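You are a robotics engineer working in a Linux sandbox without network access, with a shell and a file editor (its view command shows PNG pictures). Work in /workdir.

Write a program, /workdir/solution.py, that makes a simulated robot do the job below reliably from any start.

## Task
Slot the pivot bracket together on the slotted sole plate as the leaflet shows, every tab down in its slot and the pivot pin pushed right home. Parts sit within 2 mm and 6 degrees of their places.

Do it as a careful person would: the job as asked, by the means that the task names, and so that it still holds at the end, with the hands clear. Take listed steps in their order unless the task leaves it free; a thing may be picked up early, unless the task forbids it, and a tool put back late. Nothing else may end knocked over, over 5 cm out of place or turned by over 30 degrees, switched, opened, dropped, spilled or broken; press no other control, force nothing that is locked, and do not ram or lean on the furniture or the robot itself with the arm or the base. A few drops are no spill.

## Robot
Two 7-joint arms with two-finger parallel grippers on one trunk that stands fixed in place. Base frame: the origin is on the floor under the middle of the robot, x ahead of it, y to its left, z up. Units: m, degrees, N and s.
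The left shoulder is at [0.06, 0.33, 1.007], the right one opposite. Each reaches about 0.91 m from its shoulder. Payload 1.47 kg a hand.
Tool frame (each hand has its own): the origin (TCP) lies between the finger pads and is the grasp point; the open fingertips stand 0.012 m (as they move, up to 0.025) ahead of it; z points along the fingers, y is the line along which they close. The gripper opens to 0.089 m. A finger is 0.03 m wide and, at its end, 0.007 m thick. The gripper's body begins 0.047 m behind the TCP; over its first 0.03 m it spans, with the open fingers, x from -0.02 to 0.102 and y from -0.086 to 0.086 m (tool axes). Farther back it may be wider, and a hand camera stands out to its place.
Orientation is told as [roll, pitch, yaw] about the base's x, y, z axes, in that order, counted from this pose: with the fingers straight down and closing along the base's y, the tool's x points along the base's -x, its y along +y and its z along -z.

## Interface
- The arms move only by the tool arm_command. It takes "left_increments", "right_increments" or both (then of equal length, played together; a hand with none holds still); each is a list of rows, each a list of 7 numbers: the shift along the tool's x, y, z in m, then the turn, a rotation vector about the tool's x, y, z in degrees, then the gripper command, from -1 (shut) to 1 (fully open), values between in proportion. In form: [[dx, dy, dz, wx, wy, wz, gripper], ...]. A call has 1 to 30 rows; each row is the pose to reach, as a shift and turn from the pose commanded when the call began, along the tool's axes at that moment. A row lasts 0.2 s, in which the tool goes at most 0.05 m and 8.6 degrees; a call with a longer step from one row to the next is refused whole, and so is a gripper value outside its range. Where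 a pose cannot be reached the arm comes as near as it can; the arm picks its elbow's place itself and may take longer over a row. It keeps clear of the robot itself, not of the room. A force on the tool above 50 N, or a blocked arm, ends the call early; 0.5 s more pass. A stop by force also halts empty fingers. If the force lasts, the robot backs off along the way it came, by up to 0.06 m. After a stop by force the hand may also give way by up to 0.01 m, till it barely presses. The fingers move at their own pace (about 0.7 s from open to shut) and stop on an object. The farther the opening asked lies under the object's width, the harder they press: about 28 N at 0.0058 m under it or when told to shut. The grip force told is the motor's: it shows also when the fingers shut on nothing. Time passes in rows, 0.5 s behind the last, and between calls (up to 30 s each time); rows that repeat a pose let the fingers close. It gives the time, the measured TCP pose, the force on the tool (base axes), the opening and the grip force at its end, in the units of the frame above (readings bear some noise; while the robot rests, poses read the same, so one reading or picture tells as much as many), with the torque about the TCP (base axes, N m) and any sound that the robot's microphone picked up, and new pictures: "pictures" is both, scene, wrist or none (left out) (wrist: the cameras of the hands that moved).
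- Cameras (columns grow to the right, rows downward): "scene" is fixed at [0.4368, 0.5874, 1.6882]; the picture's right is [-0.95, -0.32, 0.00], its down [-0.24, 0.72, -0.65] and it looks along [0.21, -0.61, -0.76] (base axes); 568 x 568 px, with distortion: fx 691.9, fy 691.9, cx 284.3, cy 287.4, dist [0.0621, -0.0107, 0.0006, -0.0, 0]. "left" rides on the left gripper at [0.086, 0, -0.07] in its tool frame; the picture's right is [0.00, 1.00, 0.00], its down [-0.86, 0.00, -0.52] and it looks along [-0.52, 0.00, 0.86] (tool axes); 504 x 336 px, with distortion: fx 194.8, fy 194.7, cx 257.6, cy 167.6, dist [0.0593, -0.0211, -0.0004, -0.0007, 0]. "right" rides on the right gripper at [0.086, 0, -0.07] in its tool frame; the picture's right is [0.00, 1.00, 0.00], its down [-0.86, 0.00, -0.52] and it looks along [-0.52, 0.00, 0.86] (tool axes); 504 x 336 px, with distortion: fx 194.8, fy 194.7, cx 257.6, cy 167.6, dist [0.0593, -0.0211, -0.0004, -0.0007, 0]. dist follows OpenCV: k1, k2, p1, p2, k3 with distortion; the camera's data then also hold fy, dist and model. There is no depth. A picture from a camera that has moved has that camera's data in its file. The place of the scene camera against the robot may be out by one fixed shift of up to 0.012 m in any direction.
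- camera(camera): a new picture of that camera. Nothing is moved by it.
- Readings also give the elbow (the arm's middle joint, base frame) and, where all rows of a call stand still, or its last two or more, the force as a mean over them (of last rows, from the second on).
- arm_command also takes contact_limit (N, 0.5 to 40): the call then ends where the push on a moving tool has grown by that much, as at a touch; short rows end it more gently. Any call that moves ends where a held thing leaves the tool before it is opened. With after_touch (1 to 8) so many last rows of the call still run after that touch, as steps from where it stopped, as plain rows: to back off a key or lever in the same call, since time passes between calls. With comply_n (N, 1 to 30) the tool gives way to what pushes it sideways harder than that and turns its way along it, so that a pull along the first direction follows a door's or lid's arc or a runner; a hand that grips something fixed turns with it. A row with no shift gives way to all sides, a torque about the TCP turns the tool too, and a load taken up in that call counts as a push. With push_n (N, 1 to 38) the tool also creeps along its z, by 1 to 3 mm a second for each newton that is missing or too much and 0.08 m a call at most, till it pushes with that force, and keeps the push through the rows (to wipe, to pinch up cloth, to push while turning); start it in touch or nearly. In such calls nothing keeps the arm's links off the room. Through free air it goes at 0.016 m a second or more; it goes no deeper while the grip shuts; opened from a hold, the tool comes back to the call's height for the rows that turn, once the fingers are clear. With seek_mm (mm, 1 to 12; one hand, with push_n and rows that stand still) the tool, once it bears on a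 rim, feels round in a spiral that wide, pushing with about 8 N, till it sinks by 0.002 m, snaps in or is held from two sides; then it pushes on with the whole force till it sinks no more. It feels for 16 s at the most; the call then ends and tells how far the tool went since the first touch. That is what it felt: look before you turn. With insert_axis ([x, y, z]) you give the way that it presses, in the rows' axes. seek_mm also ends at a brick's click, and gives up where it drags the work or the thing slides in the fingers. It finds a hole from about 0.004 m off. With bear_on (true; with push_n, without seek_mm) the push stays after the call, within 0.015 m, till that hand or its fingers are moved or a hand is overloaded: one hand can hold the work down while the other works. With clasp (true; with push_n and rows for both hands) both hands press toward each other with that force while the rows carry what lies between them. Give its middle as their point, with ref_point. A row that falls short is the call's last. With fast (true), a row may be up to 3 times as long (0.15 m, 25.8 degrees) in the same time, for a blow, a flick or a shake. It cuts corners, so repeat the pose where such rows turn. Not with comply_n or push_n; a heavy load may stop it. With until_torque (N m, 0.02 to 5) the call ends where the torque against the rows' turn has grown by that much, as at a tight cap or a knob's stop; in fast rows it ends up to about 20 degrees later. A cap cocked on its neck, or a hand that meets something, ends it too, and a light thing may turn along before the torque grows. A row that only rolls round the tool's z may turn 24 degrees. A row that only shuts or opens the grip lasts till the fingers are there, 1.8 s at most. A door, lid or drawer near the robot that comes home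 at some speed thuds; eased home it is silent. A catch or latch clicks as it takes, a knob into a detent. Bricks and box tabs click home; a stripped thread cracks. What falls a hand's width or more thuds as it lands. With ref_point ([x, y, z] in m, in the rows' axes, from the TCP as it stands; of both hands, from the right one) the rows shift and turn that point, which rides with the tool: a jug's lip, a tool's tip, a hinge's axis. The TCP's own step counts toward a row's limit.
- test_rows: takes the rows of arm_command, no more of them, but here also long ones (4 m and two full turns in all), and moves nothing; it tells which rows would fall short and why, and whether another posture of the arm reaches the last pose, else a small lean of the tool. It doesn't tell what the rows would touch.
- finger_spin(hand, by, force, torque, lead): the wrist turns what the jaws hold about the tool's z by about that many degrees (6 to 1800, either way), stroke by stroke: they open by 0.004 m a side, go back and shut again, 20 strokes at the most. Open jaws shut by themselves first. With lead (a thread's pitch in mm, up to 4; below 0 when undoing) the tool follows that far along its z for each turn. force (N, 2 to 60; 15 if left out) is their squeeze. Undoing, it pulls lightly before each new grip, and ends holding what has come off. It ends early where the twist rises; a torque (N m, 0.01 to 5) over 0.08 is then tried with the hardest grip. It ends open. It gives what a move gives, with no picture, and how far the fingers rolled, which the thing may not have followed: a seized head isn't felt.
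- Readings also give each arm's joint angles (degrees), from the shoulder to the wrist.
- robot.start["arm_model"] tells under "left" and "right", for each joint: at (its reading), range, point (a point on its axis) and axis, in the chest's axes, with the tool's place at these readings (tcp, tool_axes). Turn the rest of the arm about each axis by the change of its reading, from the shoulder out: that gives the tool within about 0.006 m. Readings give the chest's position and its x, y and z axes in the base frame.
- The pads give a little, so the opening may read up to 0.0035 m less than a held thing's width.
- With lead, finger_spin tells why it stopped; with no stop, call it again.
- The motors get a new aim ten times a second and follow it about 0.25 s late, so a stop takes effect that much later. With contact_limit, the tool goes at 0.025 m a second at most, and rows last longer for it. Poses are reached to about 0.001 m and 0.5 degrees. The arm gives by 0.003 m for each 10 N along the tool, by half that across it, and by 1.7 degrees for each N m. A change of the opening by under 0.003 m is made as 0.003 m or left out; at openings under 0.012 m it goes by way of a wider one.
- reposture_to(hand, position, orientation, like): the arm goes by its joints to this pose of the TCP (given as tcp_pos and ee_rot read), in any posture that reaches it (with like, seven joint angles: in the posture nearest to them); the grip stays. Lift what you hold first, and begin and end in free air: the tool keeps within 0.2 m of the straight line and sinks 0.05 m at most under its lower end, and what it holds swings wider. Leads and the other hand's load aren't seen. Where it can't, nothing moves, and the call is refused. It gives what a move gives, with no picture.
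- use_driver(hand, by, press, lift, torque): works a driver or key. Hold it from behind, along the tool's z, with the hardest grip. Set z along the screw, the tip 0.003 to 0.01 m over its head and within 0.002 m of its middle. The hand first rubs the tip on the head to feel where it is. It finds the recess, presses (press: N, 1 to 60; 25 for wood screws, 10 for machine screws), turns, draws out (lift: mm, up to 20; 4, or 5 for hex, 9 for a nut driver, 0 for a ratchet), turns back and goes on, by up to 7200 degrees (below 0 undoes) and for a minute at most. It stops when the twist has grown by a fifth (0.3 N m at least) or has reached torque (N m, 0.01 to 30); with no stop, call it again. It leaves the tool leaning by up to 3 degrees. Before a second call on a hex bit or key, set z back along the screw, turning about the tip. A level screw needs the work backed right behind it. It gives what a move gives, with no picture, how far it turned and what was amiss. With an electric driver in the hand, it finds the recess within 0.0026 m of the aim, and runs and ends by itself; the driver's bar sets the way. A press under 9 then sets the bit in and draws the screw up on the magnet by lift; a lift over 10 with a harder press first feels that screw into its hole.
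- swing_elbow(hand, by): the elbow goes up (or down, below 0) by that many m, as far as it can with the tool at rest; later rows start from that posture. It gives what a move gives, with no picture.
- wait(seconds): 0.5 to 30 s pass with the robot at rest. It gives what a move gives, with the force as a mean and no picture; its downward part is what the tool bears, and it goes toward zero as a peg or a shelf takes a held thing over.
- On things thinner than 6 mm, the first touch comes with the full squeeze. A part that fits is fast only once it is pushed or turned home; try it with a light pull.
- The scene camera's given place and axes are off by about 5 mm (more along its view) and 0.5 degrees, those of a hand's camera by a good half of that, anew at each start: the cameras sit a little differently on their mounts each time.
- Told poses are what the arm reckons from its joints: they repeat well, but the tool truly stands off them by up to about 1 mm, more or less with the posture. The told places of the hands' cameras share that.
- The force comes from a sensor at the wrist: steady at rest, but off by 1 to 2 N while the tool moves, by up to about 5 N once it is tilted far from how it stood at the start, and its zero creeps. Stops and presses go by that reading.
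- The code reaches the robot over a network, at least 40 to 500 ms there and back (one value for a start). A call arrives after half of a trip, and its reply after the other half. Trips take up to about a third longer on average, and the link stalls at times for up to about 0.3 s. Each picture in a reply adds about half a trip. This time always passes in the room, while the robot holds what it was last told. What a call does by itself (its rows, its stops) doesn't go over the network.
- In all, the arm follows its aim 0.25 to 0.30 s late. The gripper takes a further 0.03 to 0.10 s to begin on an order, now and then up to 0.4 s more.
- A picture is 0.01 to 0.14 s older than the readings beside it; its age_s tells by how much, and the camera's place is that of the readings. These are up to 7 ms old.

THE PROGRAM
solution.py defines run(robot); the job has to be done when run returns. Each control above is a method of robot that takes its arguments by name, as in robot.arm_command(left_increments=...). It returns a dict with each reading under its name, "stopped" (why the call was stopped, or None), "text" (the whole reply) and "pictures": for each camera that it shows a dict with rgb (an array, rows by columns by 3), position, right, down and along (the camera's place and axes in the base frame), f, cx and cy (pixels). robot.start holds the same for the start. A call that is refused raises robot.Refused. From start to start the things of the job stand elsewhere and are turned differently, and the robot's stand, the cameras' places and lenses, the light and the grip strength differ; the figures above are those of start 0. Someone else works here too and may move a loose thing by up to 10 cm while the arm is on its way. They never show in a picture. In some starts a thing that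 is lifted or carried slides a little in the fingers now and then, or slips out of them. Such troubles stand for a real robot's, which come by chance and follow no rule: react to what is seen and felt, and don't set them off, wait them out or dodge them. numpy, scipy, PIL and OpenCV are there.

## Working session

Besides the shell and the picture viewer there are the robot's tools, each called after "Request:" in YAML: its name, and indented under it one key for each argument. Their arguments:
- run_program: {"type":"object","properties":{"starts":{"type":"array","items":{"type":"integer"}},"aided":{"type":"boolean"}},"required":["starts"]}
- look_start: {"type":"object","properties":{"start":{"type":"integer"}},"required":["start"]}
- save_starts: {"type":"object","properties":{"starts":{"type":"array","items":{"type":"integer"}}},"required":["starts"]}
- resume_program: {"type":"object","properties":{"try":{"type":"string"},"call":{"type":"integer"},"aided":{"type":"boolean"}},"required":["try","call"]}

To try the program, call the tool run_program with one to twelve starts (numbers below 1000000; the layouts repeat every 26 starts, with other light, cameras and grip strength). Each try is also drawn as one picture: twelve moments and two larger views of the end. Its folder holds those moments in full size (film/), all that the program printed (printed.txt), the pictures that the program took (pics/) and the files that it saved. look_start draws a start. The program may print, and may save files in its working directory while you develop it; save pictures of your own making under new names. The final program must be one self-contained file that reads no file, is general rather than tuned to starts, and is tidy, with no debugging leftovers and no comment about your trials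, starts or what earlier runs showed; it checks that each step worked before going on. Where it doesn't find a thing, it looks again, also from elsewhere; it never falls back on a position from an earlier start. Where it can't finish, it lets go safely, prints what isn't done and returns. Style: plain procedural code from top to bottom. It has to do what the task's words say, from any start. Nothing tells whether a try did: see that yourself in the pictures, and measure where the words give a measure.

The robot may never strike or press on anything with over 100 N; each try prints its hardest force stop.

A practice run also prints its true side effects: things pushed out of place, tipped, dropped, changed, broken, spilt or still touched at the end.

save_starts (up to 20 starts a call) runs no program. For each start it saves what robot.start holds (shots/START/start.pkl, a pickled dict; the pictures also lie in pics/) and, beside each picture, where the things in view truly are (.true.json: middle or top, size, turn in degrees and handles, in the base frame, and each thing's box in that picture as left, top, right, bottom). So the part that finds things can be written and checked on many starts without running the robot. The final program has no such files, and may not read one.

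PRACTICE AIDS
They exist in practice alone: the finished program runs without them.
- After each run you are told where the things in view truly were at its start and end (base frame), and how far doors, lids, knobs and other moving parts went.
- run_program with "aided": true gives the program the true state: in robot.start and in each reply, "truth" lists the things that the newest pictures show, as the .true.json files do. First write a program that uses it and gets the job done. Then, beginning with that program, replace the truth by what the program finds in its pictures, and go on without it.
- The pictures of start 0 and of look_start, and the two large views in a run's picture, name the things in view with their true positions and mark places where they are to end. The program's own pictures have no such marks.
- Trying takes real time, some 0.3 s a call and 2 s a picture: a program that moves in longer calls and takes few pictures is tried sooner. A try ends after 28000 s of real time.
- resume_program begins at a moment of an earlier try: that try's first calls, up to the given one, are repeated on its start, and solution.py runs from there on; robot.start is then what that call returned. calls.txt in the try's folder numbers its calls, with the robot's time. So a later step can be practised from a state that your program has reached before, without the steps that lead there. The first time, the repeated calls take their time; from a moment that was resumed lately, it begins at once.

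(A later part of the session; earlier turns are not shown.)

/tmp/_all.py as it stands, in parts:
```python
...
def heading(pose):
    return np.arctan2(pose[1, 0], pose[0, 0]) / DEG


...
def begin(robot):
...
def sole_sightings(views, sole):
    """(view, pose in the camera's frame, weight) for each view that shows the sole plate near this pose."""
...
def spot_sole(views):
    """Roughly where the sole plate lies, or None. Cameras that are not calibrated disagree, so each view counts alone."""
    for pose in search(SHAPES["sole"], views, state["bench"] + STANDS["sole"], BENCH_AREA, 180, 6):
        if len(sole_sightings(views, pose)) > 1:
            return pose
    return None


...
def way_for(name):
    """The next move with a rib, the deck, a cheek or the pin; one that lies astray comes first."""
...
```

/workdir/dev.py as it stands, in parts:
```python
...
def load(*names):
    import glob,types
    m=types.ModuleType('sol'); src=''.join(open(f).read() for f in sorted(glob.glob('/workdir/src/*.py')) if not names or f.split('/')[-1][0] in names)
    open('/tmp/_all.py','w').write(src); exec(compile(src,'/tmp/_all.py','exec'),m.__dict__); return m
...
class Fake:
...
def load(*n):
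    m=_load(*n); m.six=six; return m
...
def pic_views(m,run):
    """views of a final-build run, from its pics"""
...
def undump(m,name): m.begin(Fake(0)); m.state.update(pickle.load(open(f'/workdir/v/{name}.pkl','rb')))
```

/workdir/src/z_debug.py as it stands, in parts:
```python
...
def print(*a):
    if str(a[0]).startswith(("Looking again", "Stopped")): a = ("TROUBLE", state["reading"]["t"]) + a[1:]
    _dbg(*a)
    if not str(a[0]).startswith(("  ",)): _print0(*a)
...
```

```bash
cd /workdir && cat src/h_stray.py && cat src/y_main.py
```

```text
# ---------------------------------------------------------------- moving a part that has fallen badly

DRAG_STEPS = [(a, b, 0) for a in (-1, 0, 1) for b in (-1, 0, 1) if a or b] + [(0, 0, 1), (0, 0, -1)]
FLOORS = np.array([52, 28, 22, 20, 6, 0]) * MM    # heights of the seated deck, the racks, the sole plate and the bench


def upper_face(name, pose):
    """The direction, in a plate's own frame, in which its upper face looks."""
    across = Z if name == "deck" else Y
    return across * np.copysign(1, pose[2, :3] @ across)


def lying_flat(name, pose, things):
    """The pose of a plate that has sunk flat onto what is under its middle."""
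    middle, face = carry(pose, MIDDLES[name]), pose[:3, :3] @ upper_face(name, pose)
    floors = state["bench"] + FLOORS
    probes = np.array([(*point, floor - MM) for floor in floors for point in arc(*middle[:2], 0.009)[::3]])
    bears = (distances(probes, things, MM).reshape(len(floors), -1) < MM / 2).mean(1) > 0.6
    floor = max(floors[bears & (floors < middle[2])], default=state["bench"])
    attitude = twist(np.r_[0, 0, 0, unit(np.cross(face, Z)) * np.arccos(min(1, face[2]))]) @ pose
    return resting(name, np.r_[middle[:2], floor], attitude)


def is_handy(part, pose, hands=HANDS, most=3.5):
    """Whether one of these hands can take a plate that lies flat like this, with room to spare and a hold of at most this cost."""
    return any(best_pick(hand, part, dict(hold, opening=hold["opening"] + 0.008), twins(part["name"], pose))[0] < 3
               for hold in edge_holds(part["name"], [1.2]) if hold["cost"] < most for hand in hands)


def drag_route(part):
    """The shortest way, as poses, over which a plate slides to where it is handy; or None."""
    name, start, things = part["name"], part["pose"], others_than(part)
    rim = outline(name)[(outline(name) - MIDDLES[name]) @ upper_face(name, start) > 0.002]
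    rooms = np.clip(distances(carry(start, rim), things, 0.004) - 0.0005, 0.0001, 0.003)
    nearest, farthest = min(0.48, carry(start, rim)[:, 0].min() - MM), max(0.78, middle_of(part)[0] + MM)

    def fits(pose, rooms):
        points = carry(pose, rim)
        return (points[:, 0].min() > nearest and points[:, 0].mean() < farthest and fence_room(points) > -0.06
                and np.all(distances(points, things, 0.004) > rooms))

    queue, seen = [(0, (0, 0, 0), [start])], {(0, 0, 0)}
    while queue and len(seen) < 5000:
        length, cell, route = heapq.heappop(queue)
        flat = lying_flat(name, route[-1], things)
        if length and fits(flat, 0.003):
            route = route[:-1] + [flat]
            if is_handy(part, flat, most=3 + length / 2):
                return route
        middle = carry(route[-1], MIDDLES[name])
        for step in DRAG_STEPS:
            there = tuple(np.add(cell, step))
            if there not in seen:
                seen.add(there)
                pose = shift(middle + 0.012 * np.r_[step[:2], 0]) @ turn(Z, 12 * step[2]) @ shift(-middle) @ route[-1]
                if fits(pose, rooms):
                    heapq.heappush(queue, (length + np.linalg.norm(step) + abs(step[2]), there, route + [pose]))
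    return None


def drag_way(part):
    """A way to drag a plate with the fingertips on its face, as far along its route as an arm can; or None."""
    name, things = part["name"], others_than(part)
    route = name != "pin" and part["pose"][2, :3] @ upper_face(name, part["pose"]) > 0.5 and drag_route(part)
    if not route:
        return None
    route, lengthwise, ways = route[:13], Z if name == "cheek" else X, []
    for gap, off in ((0.024, 0), (0, 0), (0, 0.028), (0, -0.028)):
        points = hand_points(gap)
        places = [flat_pose(*carry(pose, MIDDLES[name] + off * lengthwise) + 0.003 * Z,
                            np.arctan2(*(pose[1::-1, :3] @ lengthwise)) / DEG) for pose in route]
        for hand, yaw, lean in itertools.product(HANDS, range(0, 360, 15), (15, 28, 40, 52)):
            corner = turn(Z, yaw) @ DOWN @ turn(Y, lean) @ shift(0.015, 0, -finger_tip(gap))
            tools = list(itertools.takewhile(
                lambda tool: arm_cost(hand, [tool, raised(tool, 0.03)]) < np.inf and fence_room(carry(tool, points)) > 0
                and clearance(carry(raised(tool, 0.002), points), things, 0.004) > 0.003, (place @ corner for place in places)))
            if len(tools) > 1 and room_cost(raised(tools[0], 0.002), gap, things) < np.inf:
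                cost = max(arm_cost(hand, [tool]) for tool in tools) + (lean / 40) ** 2 + 3 * (len(route) - len(tools))
                ways.append(dict(cost=cost, part=part, hand=hand, gap=gap, tools=tools, goal=route[len(tools) - 1]))
        if ways and easiest(ways)["cost"] < 4:
            break
    return easiest(ways)


def drag(way):
    """Presses the fingertips on a plate and slides it; where it has ended is then to be looked up."""
    part, hand, tools = way["part"], way["hand"], way["tools"]
    print("   == drag", part["name"], hand, len(tools), way["gap"], np.round(middle_of(part), 3), "lean", round(180 - tilt_of(tools[0])), "cost %.1f" % way["cost"], "to", np.round(carry(way["goal"], MIDDLES[part["name"]]), 3), six(part["pose"], way["goal"]))  # DBG
    park(*HANDS)
    state["opening"][hand] = way["gap"]
    travel(hand, within_reach(hand, backed_off(tools[0], 0.04)))
    lose(part)
    if not follow(hand, [raised(tools[0], -0.008)], contact_limit=4):
        raise RuntimeError("the fingertips missed the " + part["name"])
    first, poses = tool_pose(hand), [between(a, b, share) for a, b in zip(tools, tools[1:]) for share in (0.5, 1)]
    send({hand: [raised(pose, first[2, 3] - pose[2, 3]) for pose in [first] * 3 + poses + poses[-1:] * 2]},
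         push_n=12, insert_axis=(-Z @ first[:3, :3]).tolist())
    part["pose"], state["work_in_doubt"] = way["goal"], True
    follow(hand, [raised(tool_pose(hand), 0.015)])
    move(hand, [within_reach(hand, raised(tool_pose(hand), 0.03))], step=0.015)


def next_hands(part):
    """The hands from which a plate that lies flat can get to its seat: the deck directly, the others by a hand-over."""
    name = part["name"]
    goals = [sole_pose() @ seat for seat in free_seats(name)]
    usual = [hold for hold in edge_holds(name, [1.2]) if hold["cost"] < 3.5]
    if name == "deck":
        return [hand for hand in HANDS if any(best_goal(hand, part, hold, goals)[0] < np.inf for hold in usual)]
    return [hand for hand in HANDS if relay_way(part, goals, {hand: [(hold, 0, part["pose"]) for hold in usual]})]


def laying_way(part):
    """A way to bring a stray part to where it lies better, or None; no part is moved like this more than six times."""
    part["moves"] += 1
    if part["moves"] > 6:
        return None
    name, things, places = part["name"], others_than(part), free_places(part, part["pose"])
    hands = next_hands(part) if name != "pin" else ()
    handy = list(itertools.islice((place for place in places if is_handy(part, lying_flat(name, place, things), hands)), 60)) if hands else []
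    askew = with_snug(hold for roll in (12, -12, 24, -24) for hold in spare_holds(name, roll))
    return (easiest(ways_to(part, handy)) or easiest(ways_to(part, places[:18])) or drag_way(part)
            or easiest(ways_to(part, handy[:18] + places[:18], askew)))


# ---------------------------------------------------------------- the job

def still_to_do():
    """The names of the parts that are not seated yet, one for each part, in the leaflet's order."""
    return [name for name, count in NEEDED.items()
            for _ in range(count - sum(part["seat"] is not None for part in things_named(name)))]


def put_back(hand):
    """Lifts the held part clear and sets it down where it came from, or else on a free spot."""
    move(hand, [within_reach(hand, raised(tool_pose(hand), 0.03))], step=0.01)
    measure_hold(hand, side_views(hand))
    part, in_hand = state["held"][hand]
    hold = dict(tool=inverse(in_hand), width=finger_gap(hand), opening=finger_gap(hand) + PLAY)
    cost, goal = best_pick(hand, part, hold, [part["pose"]])
    if cost == np.inf:
        goal = best_pick(hand, part, hold, free_places(part, held_pose(hand))[:40])[1]
    set_down(hand, goal, 0.005)
    lose(part)


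def withdraw(hand):
    """Lowers what the hand may still hold until it is borne, lets go and takes the arm home."""
    if hand in state["held"]:
        if not has_lost_hold(hand):
            follow(hand, [raised(tool_pose(hand), -0.15)], contact_limit=4)
        state["held"][hand][0]["pose"] = held_pose(hand)
    if hand in state["held"] or tool_pose(hand)[2, 3] < state["bench"] + 0.05:
        let_go(hand)
    park(hand)


def free_hands():
    """After a mishap: notes where a part was lost, draws the fingers clear and puts back what is still held."""
    for hand in list(filter(has_lost_hold, state["held"])):
        state["held"][hand][0]["pose"] = held_pose(hand)
        del state["held"][hand]
    for hand in HANDS:
        if (hand not in state["held"] or len(state["held"]) == 2) and tool_pose(hand)[2, 3] < state["bench"] + 0.22:
            if finger_gap(hand) > 0.002:
                let_go(hand)
            else:
                follow(hand, [within_reach(hand, backed_off(tool_pose(hand), 0.045))], step=0.015)
    for hand in list(state["held"]):
        park(other_hand(hand))
        try:
            put_back(hand)
        except (RuntimeError, state["robot"].Refused):
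            withdraw(hand)
    park(*HANDS)


def way_for_bosses():
    """The next move with a boss: stand one up, fetch one that cannot be seated from where it is, or seat one."""
    bosses = loose("boss")
    upright = [boss for boss in bosses if tilt_of(boss["pose"]) < 1]
    for boss in bosses:
        way = standing_way(boss) if tilt_of(boss["pose"]) >= 1 else None
        if way:
            return way
    goals = [goal for goal in (sole_pose() @ seat for seat in free_seats("boss")) if is_open("boss", goal)]
    ways = shared_ways(upright, goals)
    for boss in upright:
        if boss["moves"] < 2 and not any(way and way["part"] is boss for way in ways):
            boss["moves"] += 1
            way = fetching_way(boss)
            if way:
                return way
    return easiest(ways)


def way_for(name):
    """The next move with a rib, the deck, a cheek or the pin; one that lies astray comes first."""
    goals = [goal for goal in (sole_pose() @ seat for seat in free_seats(name)) if is_open(name, goal)]
    if not goals:
        return None
    for part in loose(name):
        if part["astray"]:
            way = easiest(ways_to(part, goals)) or relay_way(part, goals)
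            way = way if way and way["cost"] < 9 else laying_way(part) or way
            if way:
                return way
    return easiest(shared_ways(loose(name), goals)) or easiest(relay_way(part, goals) for part in loose(name))


def next_step():
    """Does the next thing toward the finished bracket, or else moves a stray part out of the way; whether it did."""
    to_do = still_to_do()
    if not state["plate_near"] and all(tilt_of(boss["pose"]) < 1 for boss in loose("boss")):
        bring_plate_near()
        return True
    state["bosses_were_in"] |= to_do[0] != "boss"
    way = way_for_bosses() if to_do[0] == "boss" else None
    if not way and state["bosses_were_in"] and to_do[-1] != "boss":    # a boss that was knocked out may be free later
        way = way_for(next(name for name in to_do if name != "boss"))
    for part in [part for name in list(NEEDED)[:0:-1] for part in loose(name) if part["astray"]]:
        way = way or laying_way(part)
    if way:
        (drag if "tools" in way else carry_out)(way)
        state["work_in_doubt"] |= not still_to_do()
    return bool(way)


def find_lost(names):
    return all(find_again(part) for name in names for part in things_named(name) if not part["known"])


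def doubt_places():
    """Where the next parts cannot be handled they may have been seen wrongly, so each is sought once more."""
    parts = [part for part in loose(still_to_do()[0]) if not part.get("doubted")]
    for part in parts:
        part.update(known=False, doubted=True)
    return bool(parts)


def build():
    """Seats one part after the other. After a mishap it frees the hands, looks again and goes on."""
    mishaps = handled = 0
    for _ in range(60):
        try:
            if handled < mishaps:
                free_hands()
                handled = mishaps
            if not find_lost(list(NEEDED)[1:]):
                return
            if state["work_in_doubt"]:
                check_work()
            if not find_lost(NEEDED) or not still_to_do() or not next_step() and not doubt_places():
                return
        except (RuntimeError, state["robot"].Refused) as trouble:
            print("Looking again:", trouble)
            mishaps, state["work_in_doubt"] = mishaps + 1, True
            if mishaps > 10:
                return


def run(robot):
    begin(robot)
    for step in (survey, build):
        try:
            step()
        except (RuntimeError, robot.Refused) as trouble:
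            print("Stopped:", trouble)
            break
    for hand in HANDS:
        try:
            withdraw(hand)
        except (RuntimeError, robot.Refused) as trouble:
            print("The %s arm did not get home: %s" % (hand, trouble))
    print("Not seated: " + ", ".join(still_to_do()) if still_to_do() else "The bracket is together.")
```

```bash
cd /workdir && cat src/e_find.py && cat dev.py
```

```text
# ---------------------------------------------------------------- finding the kit

BENCH_AREA = ((0.5, 0.92), (-0.62, 0.42))
LEVEL = (4, 4, 1, 0, 0, 3)
ANY_WAY = (4, 4, 4, 8, 8, 8)


def things_named(name):
    return [thing for thing in state["things"] if thing["name"] == name]


def loose(name):
    return [part for part in things_named(name) if part["seat"] is None]


def middle_of(thing):
    return carry(thing["pose"], MIDDLES[thing["name"]])


def add_thing(name, pose):
    """Notes a thing. It is not `known` while it is held or lost, and `astray` once it had to be found again."""
    state["things"].append(dict(name=name, pose=pose, laid_out=pose, seat=None, known=True, astray=False, tries=[], moves=0))
    return state["things"][-1]


def put_sole(pose):
    """Notes where the sole plate is, and with it the parts that are seated on it."""
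    for thing in state["things"]:
        if thing["name"] == "sole":
            thing["pose"] = pose
        elif thing["seat"] is not None:
            thing["pose"] = pose @ thing["seat"]


def sole_pose():
    return things_named("sole")[0]["pose"]


def gaze(hand, point, distance, spin=0, out=0, aside=0):
    """A tool pose from which the camera sees the point clear of the fingers."""
    sight = MOUNT[:3, 3] + distance * unit([-0.33, 0, 0.94])
    for more in range(0, 50, 2):
        pose = tool_at(hand, point, spin, outward(hand, point, out + more, aside)) @ shift(-sight)
        if stretch(hand, pose) < LONGEST_REACH - 0.01:
            break
    return pose


def look_from(hand, pose):
    """A picture from this pose, or from above it where it is not well over all that may stand on the bench."""
    travel(hand, within_reach(hand, raised(pose, max(0, state["bench"] + 0.16 - pose[2, 3]))))
    return look(hand)


def overview(spin=0):
    """Pictures of the whole bench."""
    views = []
    for hand, spots in (("left", [(0.6, 0.3), (0.8, 0.28), (0.8, 0.08), (0.6, 0.05)]),
                        ("right", [(0.6, -0.32), (0.8, -0.33), (0.8, -0.13), (0.62, -0.1)])):
        park(other_hand(hand))
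        state["opening"][hand] = FULL_OPENING
        views += [look_from(hand, gaze(hand, (x, y, state["bench"]), 0.27, spin, 15 + abs(spin) / 3)) for x, y in spots]
    return views


def close_views(point, count=6):
    """Pictures of a spot from near by and from sides as different as the arms have room for."""
    things, points, options = others_than(), hand_points(FULL_OPENING)[::3], []
    for hand, distance, out, aside, spin in itertools.product(HANDS, (0.21, 0.27), (0, 20, 40), (0, 30, -30), (0, 60, -60, 120, -120)):
        tool = gaze(hand, point, distance, spin, out, aside)
        cost, placed, sight = arm_cost(hand, [tool]), carry(tool, points), unit(point - (tool @ MOUNT)[:3, 3])
        if (cost < 2.5 and sight[2] < -0.7 and placed[:, 2].min() > state["bench"] + 0.075
                and fence_room(placed) > 0.03 and clearance(placed, things, 0.04) > 0.035):
            options.append(dict(hand=hand, tool=tool, spin=spin, sight=sight, cost=cost / 12 + 3 * distance))
    if not options:
        return close_views(point + 0.03 * unit(sole_pose()[:3, 3] - point) + 0.005 * Z, count)
    chosen = []
    for _ in range(min(count, len(options))):
        chosen.append(min(options, key=lambda option: option["cost"] - min(
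            [np.linalg.norm(option["sight"] - other["sight"]) for other in chosen], default=-option["sight"][2])))
    views = []
    for option in sorted(chosen, key=lambda option: (option["hand"], option["spin"])):
        park(other_hand(option["hand"]))
        state["opening"][option["hand"]] = FULL_OPENING
        travel(option["hand"], option["tool"])
        views.append(look(option["hand"]))
    return views


def best_fit(shape, poses, views, slack=LEVEL, others=(), reaches=(4, 2.5, 1.5)):
    fits = [fit(shape, pose, views, slack, reaches, others) for pose in poses]
    return max(fits, key=lambda found: found["match"] * min(1, found["count"] / 60))


def sole_sightings(views, sole):
    """(view, pose in the camera's frame, weight) for each view that shows the sole plate near this pose."""
    sightings = []
    for view in views:
        found = best_fit(SHAPES["sole"], [raised(sole, height) for height in (0, 0.008, -0.008)], [view],
                         (8, 8, 8, 1, 1, 2), reaches=(9, 6, 4, 2.5, 1.5, 1.2))
        if found["match"] > 0.5 and found["count"] > 200:
            spread = 3 * np.linalg.inv(found["information"]) + np.diag([0.35 * MM] * 3 + [0.06 * DEG] * 3) ** 2
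            sightings.append((view, inverse(view["pose"]) @ found["pose"], np.linalg.cholesky(np.linalg.inv(spread)).T))
    return sightings


def spot_sole(views):
    """Roughly where the sole plate lies, or None. Cameras that are not calibrated disagree, so each view counts alone."""
    for pose in search(SHAPES["sole"], views, state["bench"] + STANDS["sole"], BENCH_AREA, 180, 6):
        if len(sole_sightings(views, pose)) > 1:
            return pose
    return None


def calibrate(views, sole):
    """Finds how the hand cameras sit on their mounts, and the sole plate's pose, from views of that plate."""
    sightings = sole_sightings(views, sole)
    if any(sum(view["hand"] == hand for view, _, _ in sightings) < 4 for hand in HANDS):
        return None

    def unpack(x):
        mounts = {"left": MOUNT @ twist(x[:6]), "right": MOUNT @ twist(x[6:12])}
        return mounts, flat_pose(*(sole[:3, 3] + x[12:15]), heading(sole) + x[15] / DEG)

    def misfit(x):
        mounts, plate = unpack(x)
        rows = [weight @ untwist(inverse(plate) @ view["tool"] @ mounts[view["hand"]] @ seen)
                for view, seen, weight in sightings]
        return np.concatenate(rows + [x[:12] / np.tile([3 * MM, 3 * MM, 6 * MM] + [0.4 * DEG] * 3, 2)])

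    state["mount"], plate = unpack(least_squares(misfit, np.zeros(16), loss="soft_l1", f_scale=2, x_scale=1e-3).x)
    for view in views:
        view["pose"] = view["tool"] @ state["mount"][view["hand"]]
    return plate


def find_level(name, views):
    """Finds a rack with its parts, the deck, the pin or the sole plate; None if it is not to be seen."""
    shape = SHAPES[name] + [body for part, place in WITH_IT.get(name, ()) if part in NEEDED for body in moved(SHAPES[part], place)]
    others, height = others_than(*things_named(name)), state["bench"] + STANDS[name]
    if name == "pin":    # it is so plain that any tube resembles it, so each strip of the bench has its own candidates
        strips = np.linspace(*BENCH_AREA[1], 4)
        poses = [pose for ys in zip(strips, strips[1:]) for pose in search(PIN_PLAN, views, height, (BENCH_AREA[0], ys), 360, 5)]
    else:
        poses = search(SHAPES[name], views, height, BENCH_AREA, 180, 4)
    if name in ("pin", "rib rack"):
        middle = shift(-0.022 if name == "pin" else 0, 0, 0)
        poses += [pose @ middle @ turn(Z, 180) @ inverse(middle) for pose in poses]
    poses = [pose for pose in poses if all(np.linalg.norm(pose[:2, 3] - other[:2, 3]) > 0.04 for _, other in others)]
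    found = best_fit(shape, poses, views, others=others) if poses else None
    return found["pose"] if found and found["match"] > 0.4 else None


def brass_share(view, pose, others):
    """How much of a boss at this pose the view shows as brass; None where it shows too little of it."""
    if "brass" not in view:
        view["brass"] = cv2.dilate(brass(view).astype(np.uint8), np.ones((3, 3), np.uint8))
    points = carry(pose, [(x * MM, y * MM, z * MM) for x, y in arc(0, 0, 10) for z in (3, 8, 13)])
    pixels, shown = project(view, points)
    at = np.clip(np.round(pixels).astype(int), 0, np.array(view["free"].shape[::-1]) - 1)
    shown &= view["free"][at[:, 1], at[:, 0]] & ~hidden(view["pose"][:3, 3], points, others)
    return view["brass"][at[shown, 1], at[shown, 0]].mean() if shown.mean() > 0.5 else None


def find_bosses(views, others):
    """Poses of the bosses that stand on the bench, surest first."""
    level = state["bench"] + STANDS["boss"]
    spots = []
    for view in views:
        blobs = cv2.morphologyEx(brass(view).astype(np.uint8), cv2.MORPH_CLOSE, np.ones((5, 5), np.uint8))
        _, _, stats, middles = cv2.connectedComponentsWithStats(blobs)
        for spot, area in zip(on_level(view, middles, level + 0.008)[1:], stats[1:, cv2.CC_STAT_AREA]):
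            size = np.sqrt(area) * np.linalg.norm(spot - view["pose"][:3, 3]) / view["f"][0]
            if 0.008 < size < 0.06 and all(low - 0.02 < v < high for v, (low, high) in zip(spot, BENCH_AREA)):
                spots.append(spot)
    found = []
    for spot in spots:
        if any(np.linalg.norm(spot[:2] - pose[:2, 3]) < 0.012 and merit > 0.35 for merit, pose in found):
            continue
        starts = [flat_pose(spot[0] + dx, spot[1] + dy, level, 0) for dx, dy in ((0, 0), (4e-3, 0), (-4e-3, 0), (0, 4e-3), (0, -4e-3))]
        near = sorted((view for view in views if brass_share(view, starts[0], others) is not None),
                      key=lambda view: np.linalg.norm(view["pose"][:3, 3] - spot))[:5]
        if near:
            best = best_fit(SHAPES["boss"], starts, near, (6, 6, 0.5, 0, 0, 0), others)
            shares = [brass_share(view, best["pose"], others) or 0 for view in near]
            found.append((best["match"] * min(1, 1.5 * np.median(shares)), best["pose"]))
    poses = []
    for merit, pose in sorted(found, key=lambda entry: -entry[0]):
        if merit > 0.25 and all(apart(pose, other)[0] > 0.02 for other in poses):
            poses.append(pose)
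    return poses


def find_or_look_again(name, views):
    """The level pose of a thing; as long as it is not seen, pictures from elsewhere are added to the views."""
    for spin in (0, -45, 45):
        if spin:
            views += overview(spin)
        pose = find_level(name, views)
        if pose is not None:
            return pose
    raise RuntimeError("the %s is not to be seen" % name)


def survey():
    """Looks the bench over, calibrates the hand cameras on the sole plate and notes where everything is."""
    for hand in HANDS:
        go_by_joints(hand, home_pose(hand))
    views = []
    for spin, distance in ((0, 0.22), (-45, 0.19), (45, 0.25)):
        views += overview(spin)
        sole = spot_sole(views)
        if sole is None:
            continue
        for hand in HANDS[::-1]:
            park(other_hand(hand))
            views += [look_from(hand, gaze(hand, sole[:3, 3], distance, *way))
                      for way in ((-85, 10, -15), (-30, 35, 15), (30, 0, -20), (85, 10, 15))]
        sole = calibrate(views, sole)
        if sole is not None:
            break
    else:
        raise RuntimeError("the cameras could not be set up on the sole plate")
    state.update(bench=sole[2, 3] - STANDS["sole"], things=[])
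    add_thing("sole", sole)
    for name in ("rib rack", "deck", "cheek rack", "pin"):
        pose = levelled(find_or_look_again(name, views), state["bench"] + STANDS[name])
        add_thing(name, pose)
        for other, place in WITH_IT[name]:
            add_thing(other, pose @ place)
    for pose in find_bosses(views, others_than())[:NEEDED["boss"]]:
        add_thing("boss", levelled(pose, state["bench"] + STANDS["boss"]))
    state["side_fence"] = things_named("cheek rack")[0]["pose"][1, 3] - 0.23
    state["far_fence"] = max(state["far_fence"], *(thing["pose"][0, 3] + 0.03 for thing in state["things"]))
    while len(things_named("boss")) < NEEDED["boss"]:
        add_thing("boss", sole)["known"] = False
import numpy as np, cv2, json, pickle
def loadpic(png):
    d=json.load(open(png[:-4]+'.json'))
    for k in ('position','right','down','along','dist'): d[k]=np.array(d[k],float)
    d['rgb']=cv2.imread(png)[:,:,::-1].copy()
    return d
def KR(p):
    K=np.array([[p['f'],0,p['cx']],[0,p.get('fy',p['f']),p['cy']],[0,0,1]])
    R=np.array([p['right'],p['down'],p['along']],float)
    u,_,vt=np.linalg.svd(R)
    return K,u@vt
def proj(p,P):
    K,R=KR(p); P=np.asarray(P,float); sh=P.shape[:-1]
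    Q=(P.reshape(-1,3)-p['position'])@R.T
    x,y=Q[:,0]/Q[:,2],Q[:,1]/Q[:,2]; k1,k2,p1,p2,k3=p['dist']; r2=x*x+y*y
    g=1+k1*r2+k2*r2*r2+k3*r2**3
    xd=x*g+2*p1*x*y+p2*(r2+2*x*x); yd=y*g+p1*(r2+2*y*y)+2*p2*x*y
    return np.stack([K[0,0]*xd+K[0,2],K[1,1]*yd+K[1,2]],-1).reshape(sh+(2,))
def rays(p,uv):
    K,R=KR(p)
    n=cv2.undistortPointsIter(np.asarray(uv,float).reshape(-1,1,2),K,p['dist'],None,None,(3,50,1e-10)).reshape(-1,2)
    d=np.c_[n,np.ones(len(n))]@R
    return d/np.linalg.norm(d,axis=1)[:,None]
def onz(p,uv,z):
    d=rays(p,uv); return p['position']+d*((z-p['position'][2])/d[:,2])[:,None]
def rect(p,o,ex,ey,w,h,res):
    u,v=np.meshgrid((np.arange(int(w/res))+.5)*res-w/2,(np.arange(int(h/res))+.5)*res-h/2)
    P=np.asarray(o)+u[...,None]*np.asarray(ex)+v[...,None]*np.asarray(ey)
    m=proj(p,P).astype(np.float32)
    return cv2.remap(p['rgb'],m[...,0],m[...,1],cv2.INTER_CUBIC)
def save(n,im): cv2.imwrite(n,np.ascontiguousarray(im[:,:,::-1]) if im.ndim==3 else im)
def load(*names):
    import glob,types
    m=types.ModuleType('sol'); src=''.join(open(f).read() for f in sorted(glob.glob('/workdir/src/*.py')) if not names or f.split('/')[-1][0] in names)
    open('/tmp/_all.py','w').write(src); exec(compile(src,'/tmp/_all.py','exec'),m.__dict__); return m
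def overlay(m,view,things,k=3,mask=False,others=()):
    im=view['rgb'].astype(np.uint8).copy()
    if mask: im[~view['free']]=im[~view['free']]//2+np.array([0,0,100],np.uint8)
    im=cv2.resize(im,None,fx=k,fy=k,interpolation=cv2.INTER_CUBIC)
    for i,(shape,pose) in enumerate(things):
        P,T=m.visible_edges(view,shape,pose,[t for j,t in enumerate(things) if j!=i]+list(others))
        if len(P):
            for u,v in m.project(view,m.carry(pose,P))[0]: cv2.circle(im,(int(((u+.5)*k-.5)*16),int(((v+.5)*k-.5)*16)),16,(0,255,0),-1,cv2.LINE_AA,4)
    return im
np.set_printoptions(precision=2,suppress=True,linewidth=170)
def views_of(m,run):
    out=[]
    with open(f'/workdir/runs/{run}/views.pkl','rb') as f:
        while True:
            try: d=pickle.load(f)
            except EOFError: break
            d['rgb']=d['rgb'].astype(np.float32); d['tone']=16*np.sqrt(d['rgb']+12); d['free']=np.ones(d['rgb'].shape[:2],bool); m.mask_lumps(d,d['tool'],m.gripper_lumps(d['gap'])[:7]); out.append(d)
    return out
class Fake:
    def __init__(s,n): s.start=pickle.load(open(f'/workdir/shots/{n%26}/start.pkl','rb'))
def truth(n): return json.load(open(f'/workdir/shots/{n%26}/pics/000_scene.true.json'))['things']

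def fake_world(m,n):
    """state from the truth of layout n"""
    m.begin(Fake(n)); T=truth(n); S=m.state
    g=lambda nm:[t for t in T if t['name']==nm]
    t=g('slotted sole plate')[0]; m.add_thing('sole',m.flat_pose(*t['centre'][:2],0.746,t['yaw']))
    d=g('narrow deck plate')[0]; o=d['centre'][1]+0.29
    for name,pose in (('rib rack',m.flat_pose(.685,.195+o,.74,-90)),('deck',m.flat_pose(.67,-.29+o,.762,-90)),('cheek rack',m.flat_pose(.765,-.29+o,.74,-90)),('pin',m.flat_pose(.584,-.312+o,.764,-90))):
        m.add_thing(name,pose)
        for p,pl in m.WITH_IT[name]: m.add_thing(p,pose@pl)
    for t in g('threaded weld boss'): m.add_thing('boss',m.flat_pose(*t['centre'][:2],0.745,0))
    S['far_fence']=max(.82,*(t['pose'][0,3]+.03 for t in S['things'])); S['side_fence']=-.29+o-.23
    return o
CENTRE={'boss':(0,0,5),'long rib':(0,0,20),'cross rib':(0,0,17.5),'deck':(0,0,3),'cheek':(0,0,3),'pin':(-20.75,0,0),'sole':(0,0,-3)}
def true_near(v,name,p):
    c=[t for t in v['truth'] or [] if name in t['name'] and 'stop' not in t['name']]
    return min(c,key=lambda t:np.linalg.norm(np.array(t['centre'])-p)) if c else None
def held_errors(m,V):
    for k,v in enumerate(V):
        for h,(n,q) in v['held'].items():
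            if h!=v['hand']: continue
            P=v['tool']@q; c=m.carry(P,np.array(CENTRE[n])*1e-3); t=true_near(v,n,c)
            S=[x for x in v['things'] if x['name']=='sole'][0]['pose']; cs=m.carry(S,np.array(CENTRE['sole'])*1e-3); ts=true_near(v,'sole',cs)
            if t: print(k,round(v['t']),n,h,'true-est',(np.array(t['centre'])-c)@P[:3,:3]*1e3,'tilt',t.get('tilt'),'| sole',(np.array(ts['centre'])-cs)*1e3 if ts else None)
def six(a,b):
    from scipy.spatial.transform import Rotation as R
    p=np.linalg.inv(a)@b; return np.round(np.r_[p[:3,3]*1e3,R.from_matrix(p[:3,:3]).as_rotvec(degrees=True)],2)
_load=load
def load(*n):
    m=_load(*n); m.six=six; return m
def restore(m,run,k=-1):
    V=views_of(m,run); v=V[k]; m.begin(Fake(int(run.split('start')[1]))); S=m.state
    S['things']=[dict({'moves':0,'laid_out':t['pose']@m.shift(0,0,1)},**dict(t,tries=[])) for t in v['things']]; S['bench']=v['bench']; S.update({a:b for a,b in v['extra'].items() if a!='grip'}); S['side_fence']=min([t['pose'][1,3]-.23 for t in S['things'] if t['name']=='cheek rack']+[0])
    return V
def pic_views(m,run):
    """views of a final-build run, from its pics"""
    import glob
    out=[]
    for p in sorted(glob.glob(f'/workdir/runs/{run}/pics/*.png'),key=lambda p:int(p.split('/')[-1].split('_')[0])):
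        n,h=p.split('/')[-1][:-4].split('_')
        if int(n)==0: continue
        v=m.make_view(loadpic(p)); tool=v['pose']@m.inverse(m.MOUNT)
        v.update(hand=h,tool=tool,call=int(n)); m.mask_lumps(v,tool,m.gripper_lumps(.089)[:7]); out.append(v)
    return out
def rebuild(m,run,sole,seated):
    """state of a final-build run from its pics; sole=(x,y,yaw); seated = {name: [seat indices]}"""
    m.begin(Fake(int(run.split('start')[1]))); S=m.state; V=pic_views(m,run)
    P=m.search(m.SHAPES['sole'],V[:8],.746,m.BENCH_AREA,180,1)[0]
    P=m.calibrate(V[:16],P)
    for v in V: v['pose']=v['tool']@S['mount'][v['hand']]
    S['bench']=P[2,3]-.006; m.add_thing('sole',P)
    for name in ("rib rack", "deck", "cheek rack", "pin"):
        pose=m.levelled(m.find_level(name,V[:16]),S['bench']+m.STANDS[name]); m.add_thing(name,pose)
        for o,pl in m.WITH_IT[name]: m.add_thing(o,pose@pl)
    for k in range(4): m.add_thing('boss',P)
    S['side_fence']=m.things_named('cheek rack')[0]['pose'][1,3]-.23
    for n,ks in seated.items():
        for t,k in zip(m.things_named(n),ks): t['seat']=m.SEATS[n][k]
    m.put_sole(m.flat_pose(sole[0],sole[1],P[2,3],sole[2])); S.update(plate_near=True,bosses_were_in=True)
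    return V
def dump(m,name): pickle.dump({k:v for k,v in m.state.items() if k in('things','bench','side_fence','far_fence','plate_near','bosses_were_in','mount')},open(f'/workdir/v/{name}.pkl','wb'))
def undump(m,name): m.begin(Fake(0)); m.state.update(pickle.load(open(f'/workdir/v/{name}.pkl','rb')))
```

```bash
cd /workdir && cat src/f_plan.py
```

```text
# ---------------------------------------------------------------- choosing a hold

PLAY = 0.012    # by which the fingers stand wider than the part that they come to or leave
# How far each part is lifted out of its rack, and how far short of its seat it is brought before it is felt in.
LIFTS = {"boss": 0.016, "long rib": 0.026, "cross rib": 0.026, "deck": 0.018, "cheek": 0.038, "pin": 0.026}
STANDOFFS = {"boss": 0.018, "long rib": 0.02, "cross rib": 0.055, "deck": 0.02, "cheek": 0.065, "pin": 0.074}


def make_hold(tips, width, cost, tilt=0, along=0, roll=0):
    """A hold from the pose of the fingertips in the part's frame.

    The tool leans by the tilt in the plane of its pads, and by the roll across it, so that they meet the part askew.
    """
    sin, cos = abs(np.sin(roll * DEG)), np.cos(roll * DEG)
    if width > 24:
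        tips, width = tips @ turn(X, roll) @ at_mm(0, 0, width / 2 * sin), width * cos + 5 * sin
    else:
        tips = tips @ at_mm(0, 0, -8) @ turn(X, roll) @ at_mm(0, 0, 8)
    return dict(tool=tips @ turn(Y, tilt) @ shift(along * MM, 0, -finger_tip(width * MM)), cost=cost + abs(roll) / 10,
                width=width * MM, least=(width - 2 - 10 * sin) * MM, opening=width * MM + PLAY + 0.015 * sin * (width == 5))


def with_snug(holds):
    """Each of these holds, and the same with the fingers opened less wide, for where other things are close."""
    return [variant for hold in holds
            for variant in (hold, dict(hold, opening=hold["width"] + 0.007, cost=hold["cost"] + 0.8))]


def usual_holds(name):
    most = {"boss": 50, "long rib": 30, "cross rib": 10, "deck": 15, "cheek": 35, "pin": 15}[name]
    for tilt in range(0, most + 1, 5):
        sin, tan = np.sin(tilt * DEG), np.tan(tilt * DEG)
        x, z, along, width = {"boss": (0, 2.5 + (15 - tilt / 5) * sin, tilt / 5, 24),
                              "long rib": (12 * tan, 14 + 15 * sin, 0, 5),
                              "cross rib": (10 * tan, 19 + 15 * sin, 0, 5),
                              "deck": (0, -12 - 5 * sin, 0, 60),
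                              "cheek": (14 * tan, 14 + 15 * sin, 0, 5),
                              "pin": (18.5, -14, 0, 24)}[name]
        yield make_hold(at_mm(x, 0, z, 180 * (name == "pin")) @ DOWN, width, (tilt / 25) ** 2, tilt, along)


def edge_holds(name, depths=(7, 3.5, 1.7, 0.7), roll=0):
    """Holds by the edges of a plate that lies on its face; the fingertips go so many mm past its middle plane."""
    places = {"long rib": [(0, 20, 0, 40), (39, 20, 0, 50), (-39, 20, 0, 50)],
              "cross rib": [(0, 20, 0, 40), (18, 20, 0, 40), (-18, 20, 0, 40)], "cheek": [(0, 12, 90, 52), (0, -18, 90, 30)],
              "deck": [(0, 0, 0, 60), (30, 0, 0, 60), (-30, 0, 0, 60)], "pin": []}[name]
    face_on = at_mm(0, 0, 3) if name == "deck" else turn(X, 90)
    for (x, y, yaw, width), flip, depth, tilt in itertools.product(places, (0, 180), depths, (0, 15, -15, 30, -30, 42, -42)):
        cost = (tilt / 20) ** 2 + 1 + abs(x) / (20 if name == "deck" else 7) + (y < 0) / 2 - depth / 7 + (depth < 1)
        yield make_hold(face_on @ at_mm(x, y, -depth, yaw + flip) @ DOWN, width, cost, tilt, 15 * np.sign(tilt), roll)


def spare_holds(name, roll=0):
    """Holds for a part that lies astray: off its middle, less deep, from another side or by its edges."""
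    for tilt in (0, 15, -15, 30, -30):
        rise, cost = 15 * abs(np.sin(tilt * DEG)), (tilt / 20) ** 2
        if name in ("long rib", "cross rib"):
            for x, over in itertools.product((0, 42, -42), (0, 180)) if abs(tilt) < 30 else ():
                tips = at_mm(x, 0, 20) @ turn(X, over) @ at_mm(0, 0, rise - 6) @ DOWN
                yield make_hold(tips, 5, cost + 0.5 + abs(x) / 40 + over / 180, tilt, roll=roll)
        if name == "cheek":
            for z, side in itertools.product((16, -28), (75, -75)):
                yield make_hold(at_mm(0, 0, z) @ turn(Y, side + tilt) @ DOWN, 5, 1.5, roll=roll)
        if name == "pin":
            for yaw, (x, depth, width) in itertools.product((180, 0), ((18.5, 9, 24), (-20, 7, 16), (-38, 6, 16), (-56, 5, 16))):
                yield make_hold(at_mm(x, 0, rise - depth, yaw) @ DOWN, width, cost + 1.5 - yaw / 180 + max(0, -x) / 40, tilt, roll=roll)
    yield from edge_holds(name, roll=roll)


def cramped_holds(tilt):
    """Holds in fine steps for a boss with this tilt that is far off or close to other things.

    One that has fallen can also be taken cornerwise; the pads then turn it, and end closer together.
    """
    middle, on_end = shift(MIDDLES["boss"]) @ turn(Y, -tilt), tilt in (0, 180)
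    grips = [(0, yaw, 24) for yaw in ((0, 5, 10) if on_end else (0, 180))] + [(-2.5, 90, 20), (-2.5, 270, 20)] * (tilt == 90)
    grips += [(0, yaw, 28) for yaw in range(0, 360, 30) if yaw % 90 and not on_end]
    leans = (-20, -10, *np.arange(0, 20, 2.5 if on_end else 10), *range(20, 61, 10))
    for lean, along, depth, (x, yaw, width) in itertools.product(leans, (0, 9, -9), (4.5, 0.5) if on_end else (8, 3), grips):
        rise = (15 - along * np.sign(lean)) * abs(np.sin(lean * DEG))
        if along * lean >= 0 and (on_end or rise < depth + 2):
            cost = (lean / 40) ** 2 + abs(along) / 12 + (8 - depth) / 10
            hold = make_hold(middle @ at_mm(x, 0, rise - depth, yaw) @ DOWN, width, cost, lean, along)
            yield dict(hold, least=0.014, cost=cost + 3) if width == 28 else hold


def holds(part):
    return [*usual_holds(part["name"]), *(spare_holds(part["name"]) if part["astray"] else ())]


def picking_holds(part):
    return with_snug(holds(part)) if part["astray"] else holds(part)


def before_seat(name, goal, distance):
    """The part's pose so far short of its goal: the pin goes in along its axis, all else from above."""
    return goal @ shift(distance * (X if name == "pin" else Z))


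def room_cost(tool, opening, things):
    """How tight it is for the hand to come to this pose; infinite where it would touch something."""
    points = carry(tool, hand_points(opening))
    room = fence_room(points)
    for back in (0, 0.015, 0.03, 0.05):
        room = min(room, clearance(points + back * way_up(tool), things, 0.008))
        if room < 0.0012:
            return np.inf
    return 2 * max(0, 1 - room / 0.006) ** 2


def cheapest(hand, poses, hold, way_out, things, since=None):
    """Of these poses of a part, the one in which the hand holds it most easily: (cost, pose).

    since: the tool pose from which the hand comes, without its wrist flipping over.
    """
    tools = [pose @ hold["tool"] for pose in poses]
    costs = [arm_cost(hand, [tool, way_out(pose) @ hold["tool"]]) if tilt_of(tool) > 118 else np.inf
             for pose, tool in zip(poses, tools)]
    best = (np.inf, 0)
    for k in np.argsort(costs):
        if costs[k] < best[0] and (since is None or tilt_of(since) > 160
                                   or all(wrist_and_elbow(hand, tool)[0] > 6 for tool in swing(hand, since, tools[k], 0))):
            cost = costs[k] + room_cost(tools[k], hold["opening"], things)
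            if cost < best[0] and clearance(carry(tools[k], hand_points(hold["width"])), things, 0.002) > 0.0005:
                best = (cost, k)
    return best[0], poses[best[1]]


def best_pick(hand, part, hold, poses=None, since=None):
    """(cost, pose of the part) for taking it with this hold; a hold that has failed more than once costs more."""
    cost, pose = cheapest(hand, poses or twins(part["name"], part["pose"]), hold,
                          lambda pose: raised(pose, LIFTS[part["name"]]), others_than(part), since)
    failures = sum(tried == hand and np.less(apart(tool, hold["tool"]), (0.01, 12)).all() for tried, tool in part["tries"])
    return cost + 2 * max(0, failures - 1), pose


def best_goal(hand, part, hold, goals, since=None):
    name = part["name"]
    return cheapest(hand, [twin for goal in goals for twin in twins(name, goal)], hold,
                    lambda pose: before_seat(name, pose, STANDOFFS[name]), others_than(part), since)


def ways_to(part, goals, choices=None):
    """For each goal, the easiest way to bring the part there with one hand, or None."""
    best = [None] * len(goals)
    for hold, hand in itertools.product(sorted(choices or picking_holds(part), key=lambda hold: hold["cost"]), HANDS):
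        bounds = np.array([way["cost"] if way else np.inf for way in best])
        if (hold["cost"] < bounds).any():
            cost, pose = best_pick(hand, part, hold)
            cost += hold["cost"]
            for n in np.flatnonzero(cost < bounds):
                last, goal = best_goal(hand, part, hold, [goals[n]], pose @ hold["tool"])
                if cost + last < bounds[n]:
                    best[n] = dict(cost=cost + last, part=part, hand=hand, hold=hold, pose=pose, goal=goal)
    return [way and dict(way, cost=way["cost"] + 3 * apart(way["pose"], way["goal"])[0]) for way in best]


def easiest(ways):
    return min(filter(None, ways), key=lambda way: way["cost"], default=None)


def shared_ways(parts, goals):
    """Ways (or None) that share the goals out, so that no part is left with too hard a one."""
    ways = [ways_to(part, goals) for part in parts]
    costs = np.reshape([[way["cost"] ** 2 if way else 1e4 for way in row] for row in ways], (len(parts), len(goals)))
    return [ways[row][col] for row, col in zip(*linear_sum_assignment(costs))]


def hands_apart(give, take):
    """Whether one hand can come to its hold on a part, and the other then leave its own, without touching."""
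    giver, taker = (carry(hold["tool"], hand_points(hold["opening"])) for hold in (give, take))
    ways = [-take["tool"][:3, 2], give["tool"][:3, 2]]
    tree = cKDTree(giver)
    return all(tree.query(taker[::2] + back * way, distance_upper_bound=0.008)[0].min() > 0.008
               for way in ways for back in (0, 0.015, 0.03, 0.05))


def meeting_poses(giver, part, give, take):
    """(cost, pose of the part) for the places at which the hands can meet over the bench, leaning toward each other."""
    a, b = give["tool"][:3, 2], take["tool"][:3, 2]
    across, down = unit(a - b) * (1 if giver == "right" else -1), unit(a + b)
    attitude = frame(np.array([Y, -Z, -X]).T @ np.array([across, down, np.cross(across, down)]))
    for aside, yaw, out, height in itertools.product((0, 0.1), (0, 25, -25), (0, 20), (0.08, 0.11, 0.14, 0.17)):
        pose = (shift(0.62, sole_pose()[1, 3] + aside, state["bench"] + height) @ turn(Z, yaw) @ turn(Y, -out)
                @ attitude @ shift(-MIDDLES[part["name"]]))
        yield 5 * height + sum(arm_cost(hand, [pose @ hold["tool"], pose @ hold["tool"] @ shift(0, 0, -0.08)])
                               for hand, hold in ((giver, give), (other_hand(giver), take))), pose


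def is_open(name, goal):
    """Whether no loose part lies where one of this kind is to go."""
    strays = [(SHAPES[part["name"]], part["pose"]) for part in state["things"]
              if part["astray"] and part["known"] and part["seat"] is None and part["name"] != name]
    return all(distances(carry(before_seat(name, goal, back), outline(name)), strays, 0.004).min() > 0.003
               for back in np.arange(0, STANDOFFS[name] + 0.02, 0.01))


def relay_way(part, goals, picks=None):
    """The easiest way to lift a part with one hand and to hand it to the other, which seats it; or None."""
    name, things, best = part["name"], others_than(part), None
    picks = picks or {hand: [(hold, *best_pick(hand, part, hold)) for hold in picking_holds(part)] for hand in HANDS}
    puts = {hand: [(hold, *best_goal(other_hand(hand), part, hold, goals)) for hold in holds(part)] for hand in picks}
    pairs = [(give["cost"] + first + take["cost"] + last, hand, give, pose, take, goal) for hand in picks
             for give, first, pose in picks[hand] for take, last, goal in puts[hand] if first + last < np.inf]
    for cost, hand, give, pose, take, goal in sorted(pairs, key=lambda pair: pair[0]):
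        for twin in twins(name, np.eye(4)) if not best or cost + 0.4 < best["cost"] else ():
            turned = dict(take, tool=twin @ take["tool"])
            if not -0.75 < give["tool"][:3, 2] @ turned["tool"][:3, 2] < 0.6 or not hands_apart(give, turned):
                continue
            for more, meeting in sorted(meeting_poses(hand, part, give, turned), key=lambda entry: entry[0]):
                if cost + more < (best["cost"] if best else np.inf) and all(
                        clearance(carry(meeting @ hold["tool"], hand_points(hold["opening"])), things) > 0.025
                        for hold in (give, turned)):
                    best = dict(cost=cost + more, part=part, hand=hand, hold=give, pose=pose, meeting=meeting,
                                second=turned, goal=goal @ twin)
    return best


def free_spots(part, allowed=lambda spot: True, count=4):
    """The nearest spots on the bench with room to set the part down and to take it again."""
    others, room = others_than(part), 0.035
    spots = [np.array([x, y, state["bench"]]) for x in np.arange(0.55, 0.76 if part["name"] == "boss" else 0.8, 0.02)
             for y in sole_pose()[1, 3] + np.arange(-0.26, 0.27, 0.02)]
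    spots.sort(key=lambda spot: np.linalg.norm(spot - part["pose"][:3, 3]) + 0.5 * spot[0])
    return list(itertools.islice((spot for spot in spots if allowed(spot) and spot[1] > state["side_fence"] + 0.16
                                  and distances(spot + np.outer([0.005, 0.02], Z), others, room).min() >= room), count))


def free_places(part, attitude):
    """Poses in which a part can be left on the bench when it is tilted like the attitude, the roomiest first."""
    name, others = part["name"], others_than(part)
    places = [resting(name, spot, turn(Z, yaw) @ attitude) for spot in free_spots(part, count=150) for yaw in range(0, 360, 30)]
    points = [carry(place, outline(name)[::4]) for place in places]
    rooms = np.array([min(distances(placed, others, 0.035).min(), placed[:, 0].min() - 0.49, fence_room(placed) + 0.01)
                      for placed in points])
    return [places[k] for k in np.argsort(-rooms, kind="stable") if rooms[k] > 0.009]


def fetching_way(boss, allowed=lambda spot: True):
    """The easiest way to bring an upright boss to a free spot on the bench, or None."""
    goals = [resting_boss(spot, 0, 0) for spot in free_spots(boss, allowed)]
    return easiest(ways_to(boss, goals)) or easiest(ways_to(boss, goals, with_snug(cramped_holds(0))))


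def tipping_way(boss, new_tilt, spots, yaws=range(0, 360, 15)):
    """The easiest way to take a fallen boss and to set it on one of the spots with a new tilt, or None."""
    tilt, best = tilt_of(boss["pose"]), None
    poses = twins("boss", boss["pose"]) if tilt > 179 else [boss["pose"]]
    goals = [resting_boss(spot, yaw, new_tilt) for spot in spots for yaw in yaws]
    heights = np.array([carry(resting_boss(np.zeros(3), 0, either), MIDDLES["boss"])[2] for either in (tilt, new_tilt)])
    for lean, flip, hand in itertools.product(sorted(range(-55, 56, 5), key=abs), (0, 180), HANDS):
        leans = np.array([lean, lean - tilt + new_tilt])
        depth = min(0.007, *((heights - 0.0018 - 0.015 * np.abs(np.sin(leans * DEG))) / np.cos(leans * DEG)))
        cost = np.square(leans / 40).sum()
        if not goals or np.abs(leans).max() > 55 or depth < -0.003 or best and cost > best["cost"]:
            continue
        hold = make_hold(shift(MIDDLES["boss"]) @ turn(Y, lean - tilt) @ turn(Z, flip) @ DOWN @ shift(0, 0, depth), 24, cost)
        first, pose = best_pick(hand, boss, hold, poses)
        if first < np.inf:
            last, goal = best_pick(hand, boss, hold, goals, pose @ hold["tool"])
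            if cost + first + last < (best["cost"] if best else np.inf):
                best = dict(cost=cost + first + last, part=boss, hand=hand, hold=hold, pose=pose, goal=goal)
    return best


def standing_way(boss):
    """The next step in standing a fallen boss up, or None.

    One that is upside down is first tipped until it topples; one that cannot be tipped where it is, is first moved.
    """
    pose, tilt, spots = boss["pose"], round(tilt_of(boss["pose"])), free_spots(boss, count=30)
    new_tilts = [112] if tilt > 135 else [0] + [90] * (tilt != 90)
    for new_tilt in new_tilts:
        way = tipping_way(boss, new_tilt, spots[:4]) or tipping_way(boss, new_tilt, spots[4::4])
        if way:
            return way
    choices = [hold for hold in with_snug(cramped_holds(tilt)) if any(best_pick(hand, boss, hold)[0] < np.inf for hand in HANDS)]
    second_best = None
    for spot, yaw in itertools.product(spots if choices else (), (180, 150, 210, 120, 240)):
        goal = boss["pose"] = resting_boss(spot, yaw, tilt)
        onward = tipping_way(boss, new_tilts[0], spots[:4])
        boss["pose"] = pose
        way = onward and onward["cost"] < (4 if second_best else 7) and ways_to(boss, [goal], choices)[0]
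        if way and onward["cost"] < 4:
            return way
        second_best = second_best or way or None
    return second_best
```

```bash
cd /workdir && export OMP_NUM_THREADS=1 && cat > q.py <<'E'
from dev import *
import time
m=load()
m.begin(Fake(320)); S=m.state
V=pic_views(m,'053_start320'); print(len(V),[v['call'] for v in V])
t=time.time(); P=m.spot_sole(V[:8]); print(None if P is None else (P[:3,3],m.heading(P)),time.time()-t)
if P is not None: print(len(m.sole_sightings(V[:8],P)))
E
python3 q.py; cat > q2.py <<'E'
from dev import *
import time
m=load()
for nm,name in (('053_start315','deck'),('053_start317','cheek')):
    undump(m,nm); t=time.time(); w=m.way_for(name)
    print(nm, None if not w else {k:(v if k in('cost','hand','gap') else None) for k,v in w.items()}, round(time.time()-t))
E
python3 q2.py
```

```text
Traceback (most recent call last):
  File "/workdir/q.py", line 4, in <module>
    m.begin(Fake(320)); S=m.state
    ~~~~~~~^^^^^^^^^^^
  File "/tmp/_all.py", line 2395, in begin
    cam = robot.camera
          ^^^^^^^^^^^^
AttributeError: 'Fake' object has no attribute 'camera'
Traceback (most recent call last):
  File "/workdir/q2.py", line 5, in <module>
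    undump(m,nm); t=time.time(); w=m.way_for(name)
    ~~~~~~^^^^^^
  File "/workdir/dev.py", line 118, in undump
    def undump(m,name): m.begin(Fake(0)); m.state.update(pickle.load(open(f'/workdir/v/{name}.pkl','rb')))
                        ~~~~~~~^^^^^^^^^
  File "/tmp/_all.py", line 2395, in begin
    cam = robot.camera
          ^^^^^^^^^^^^
AttributeError: 'Fake' object has no attribute 'camera'
```

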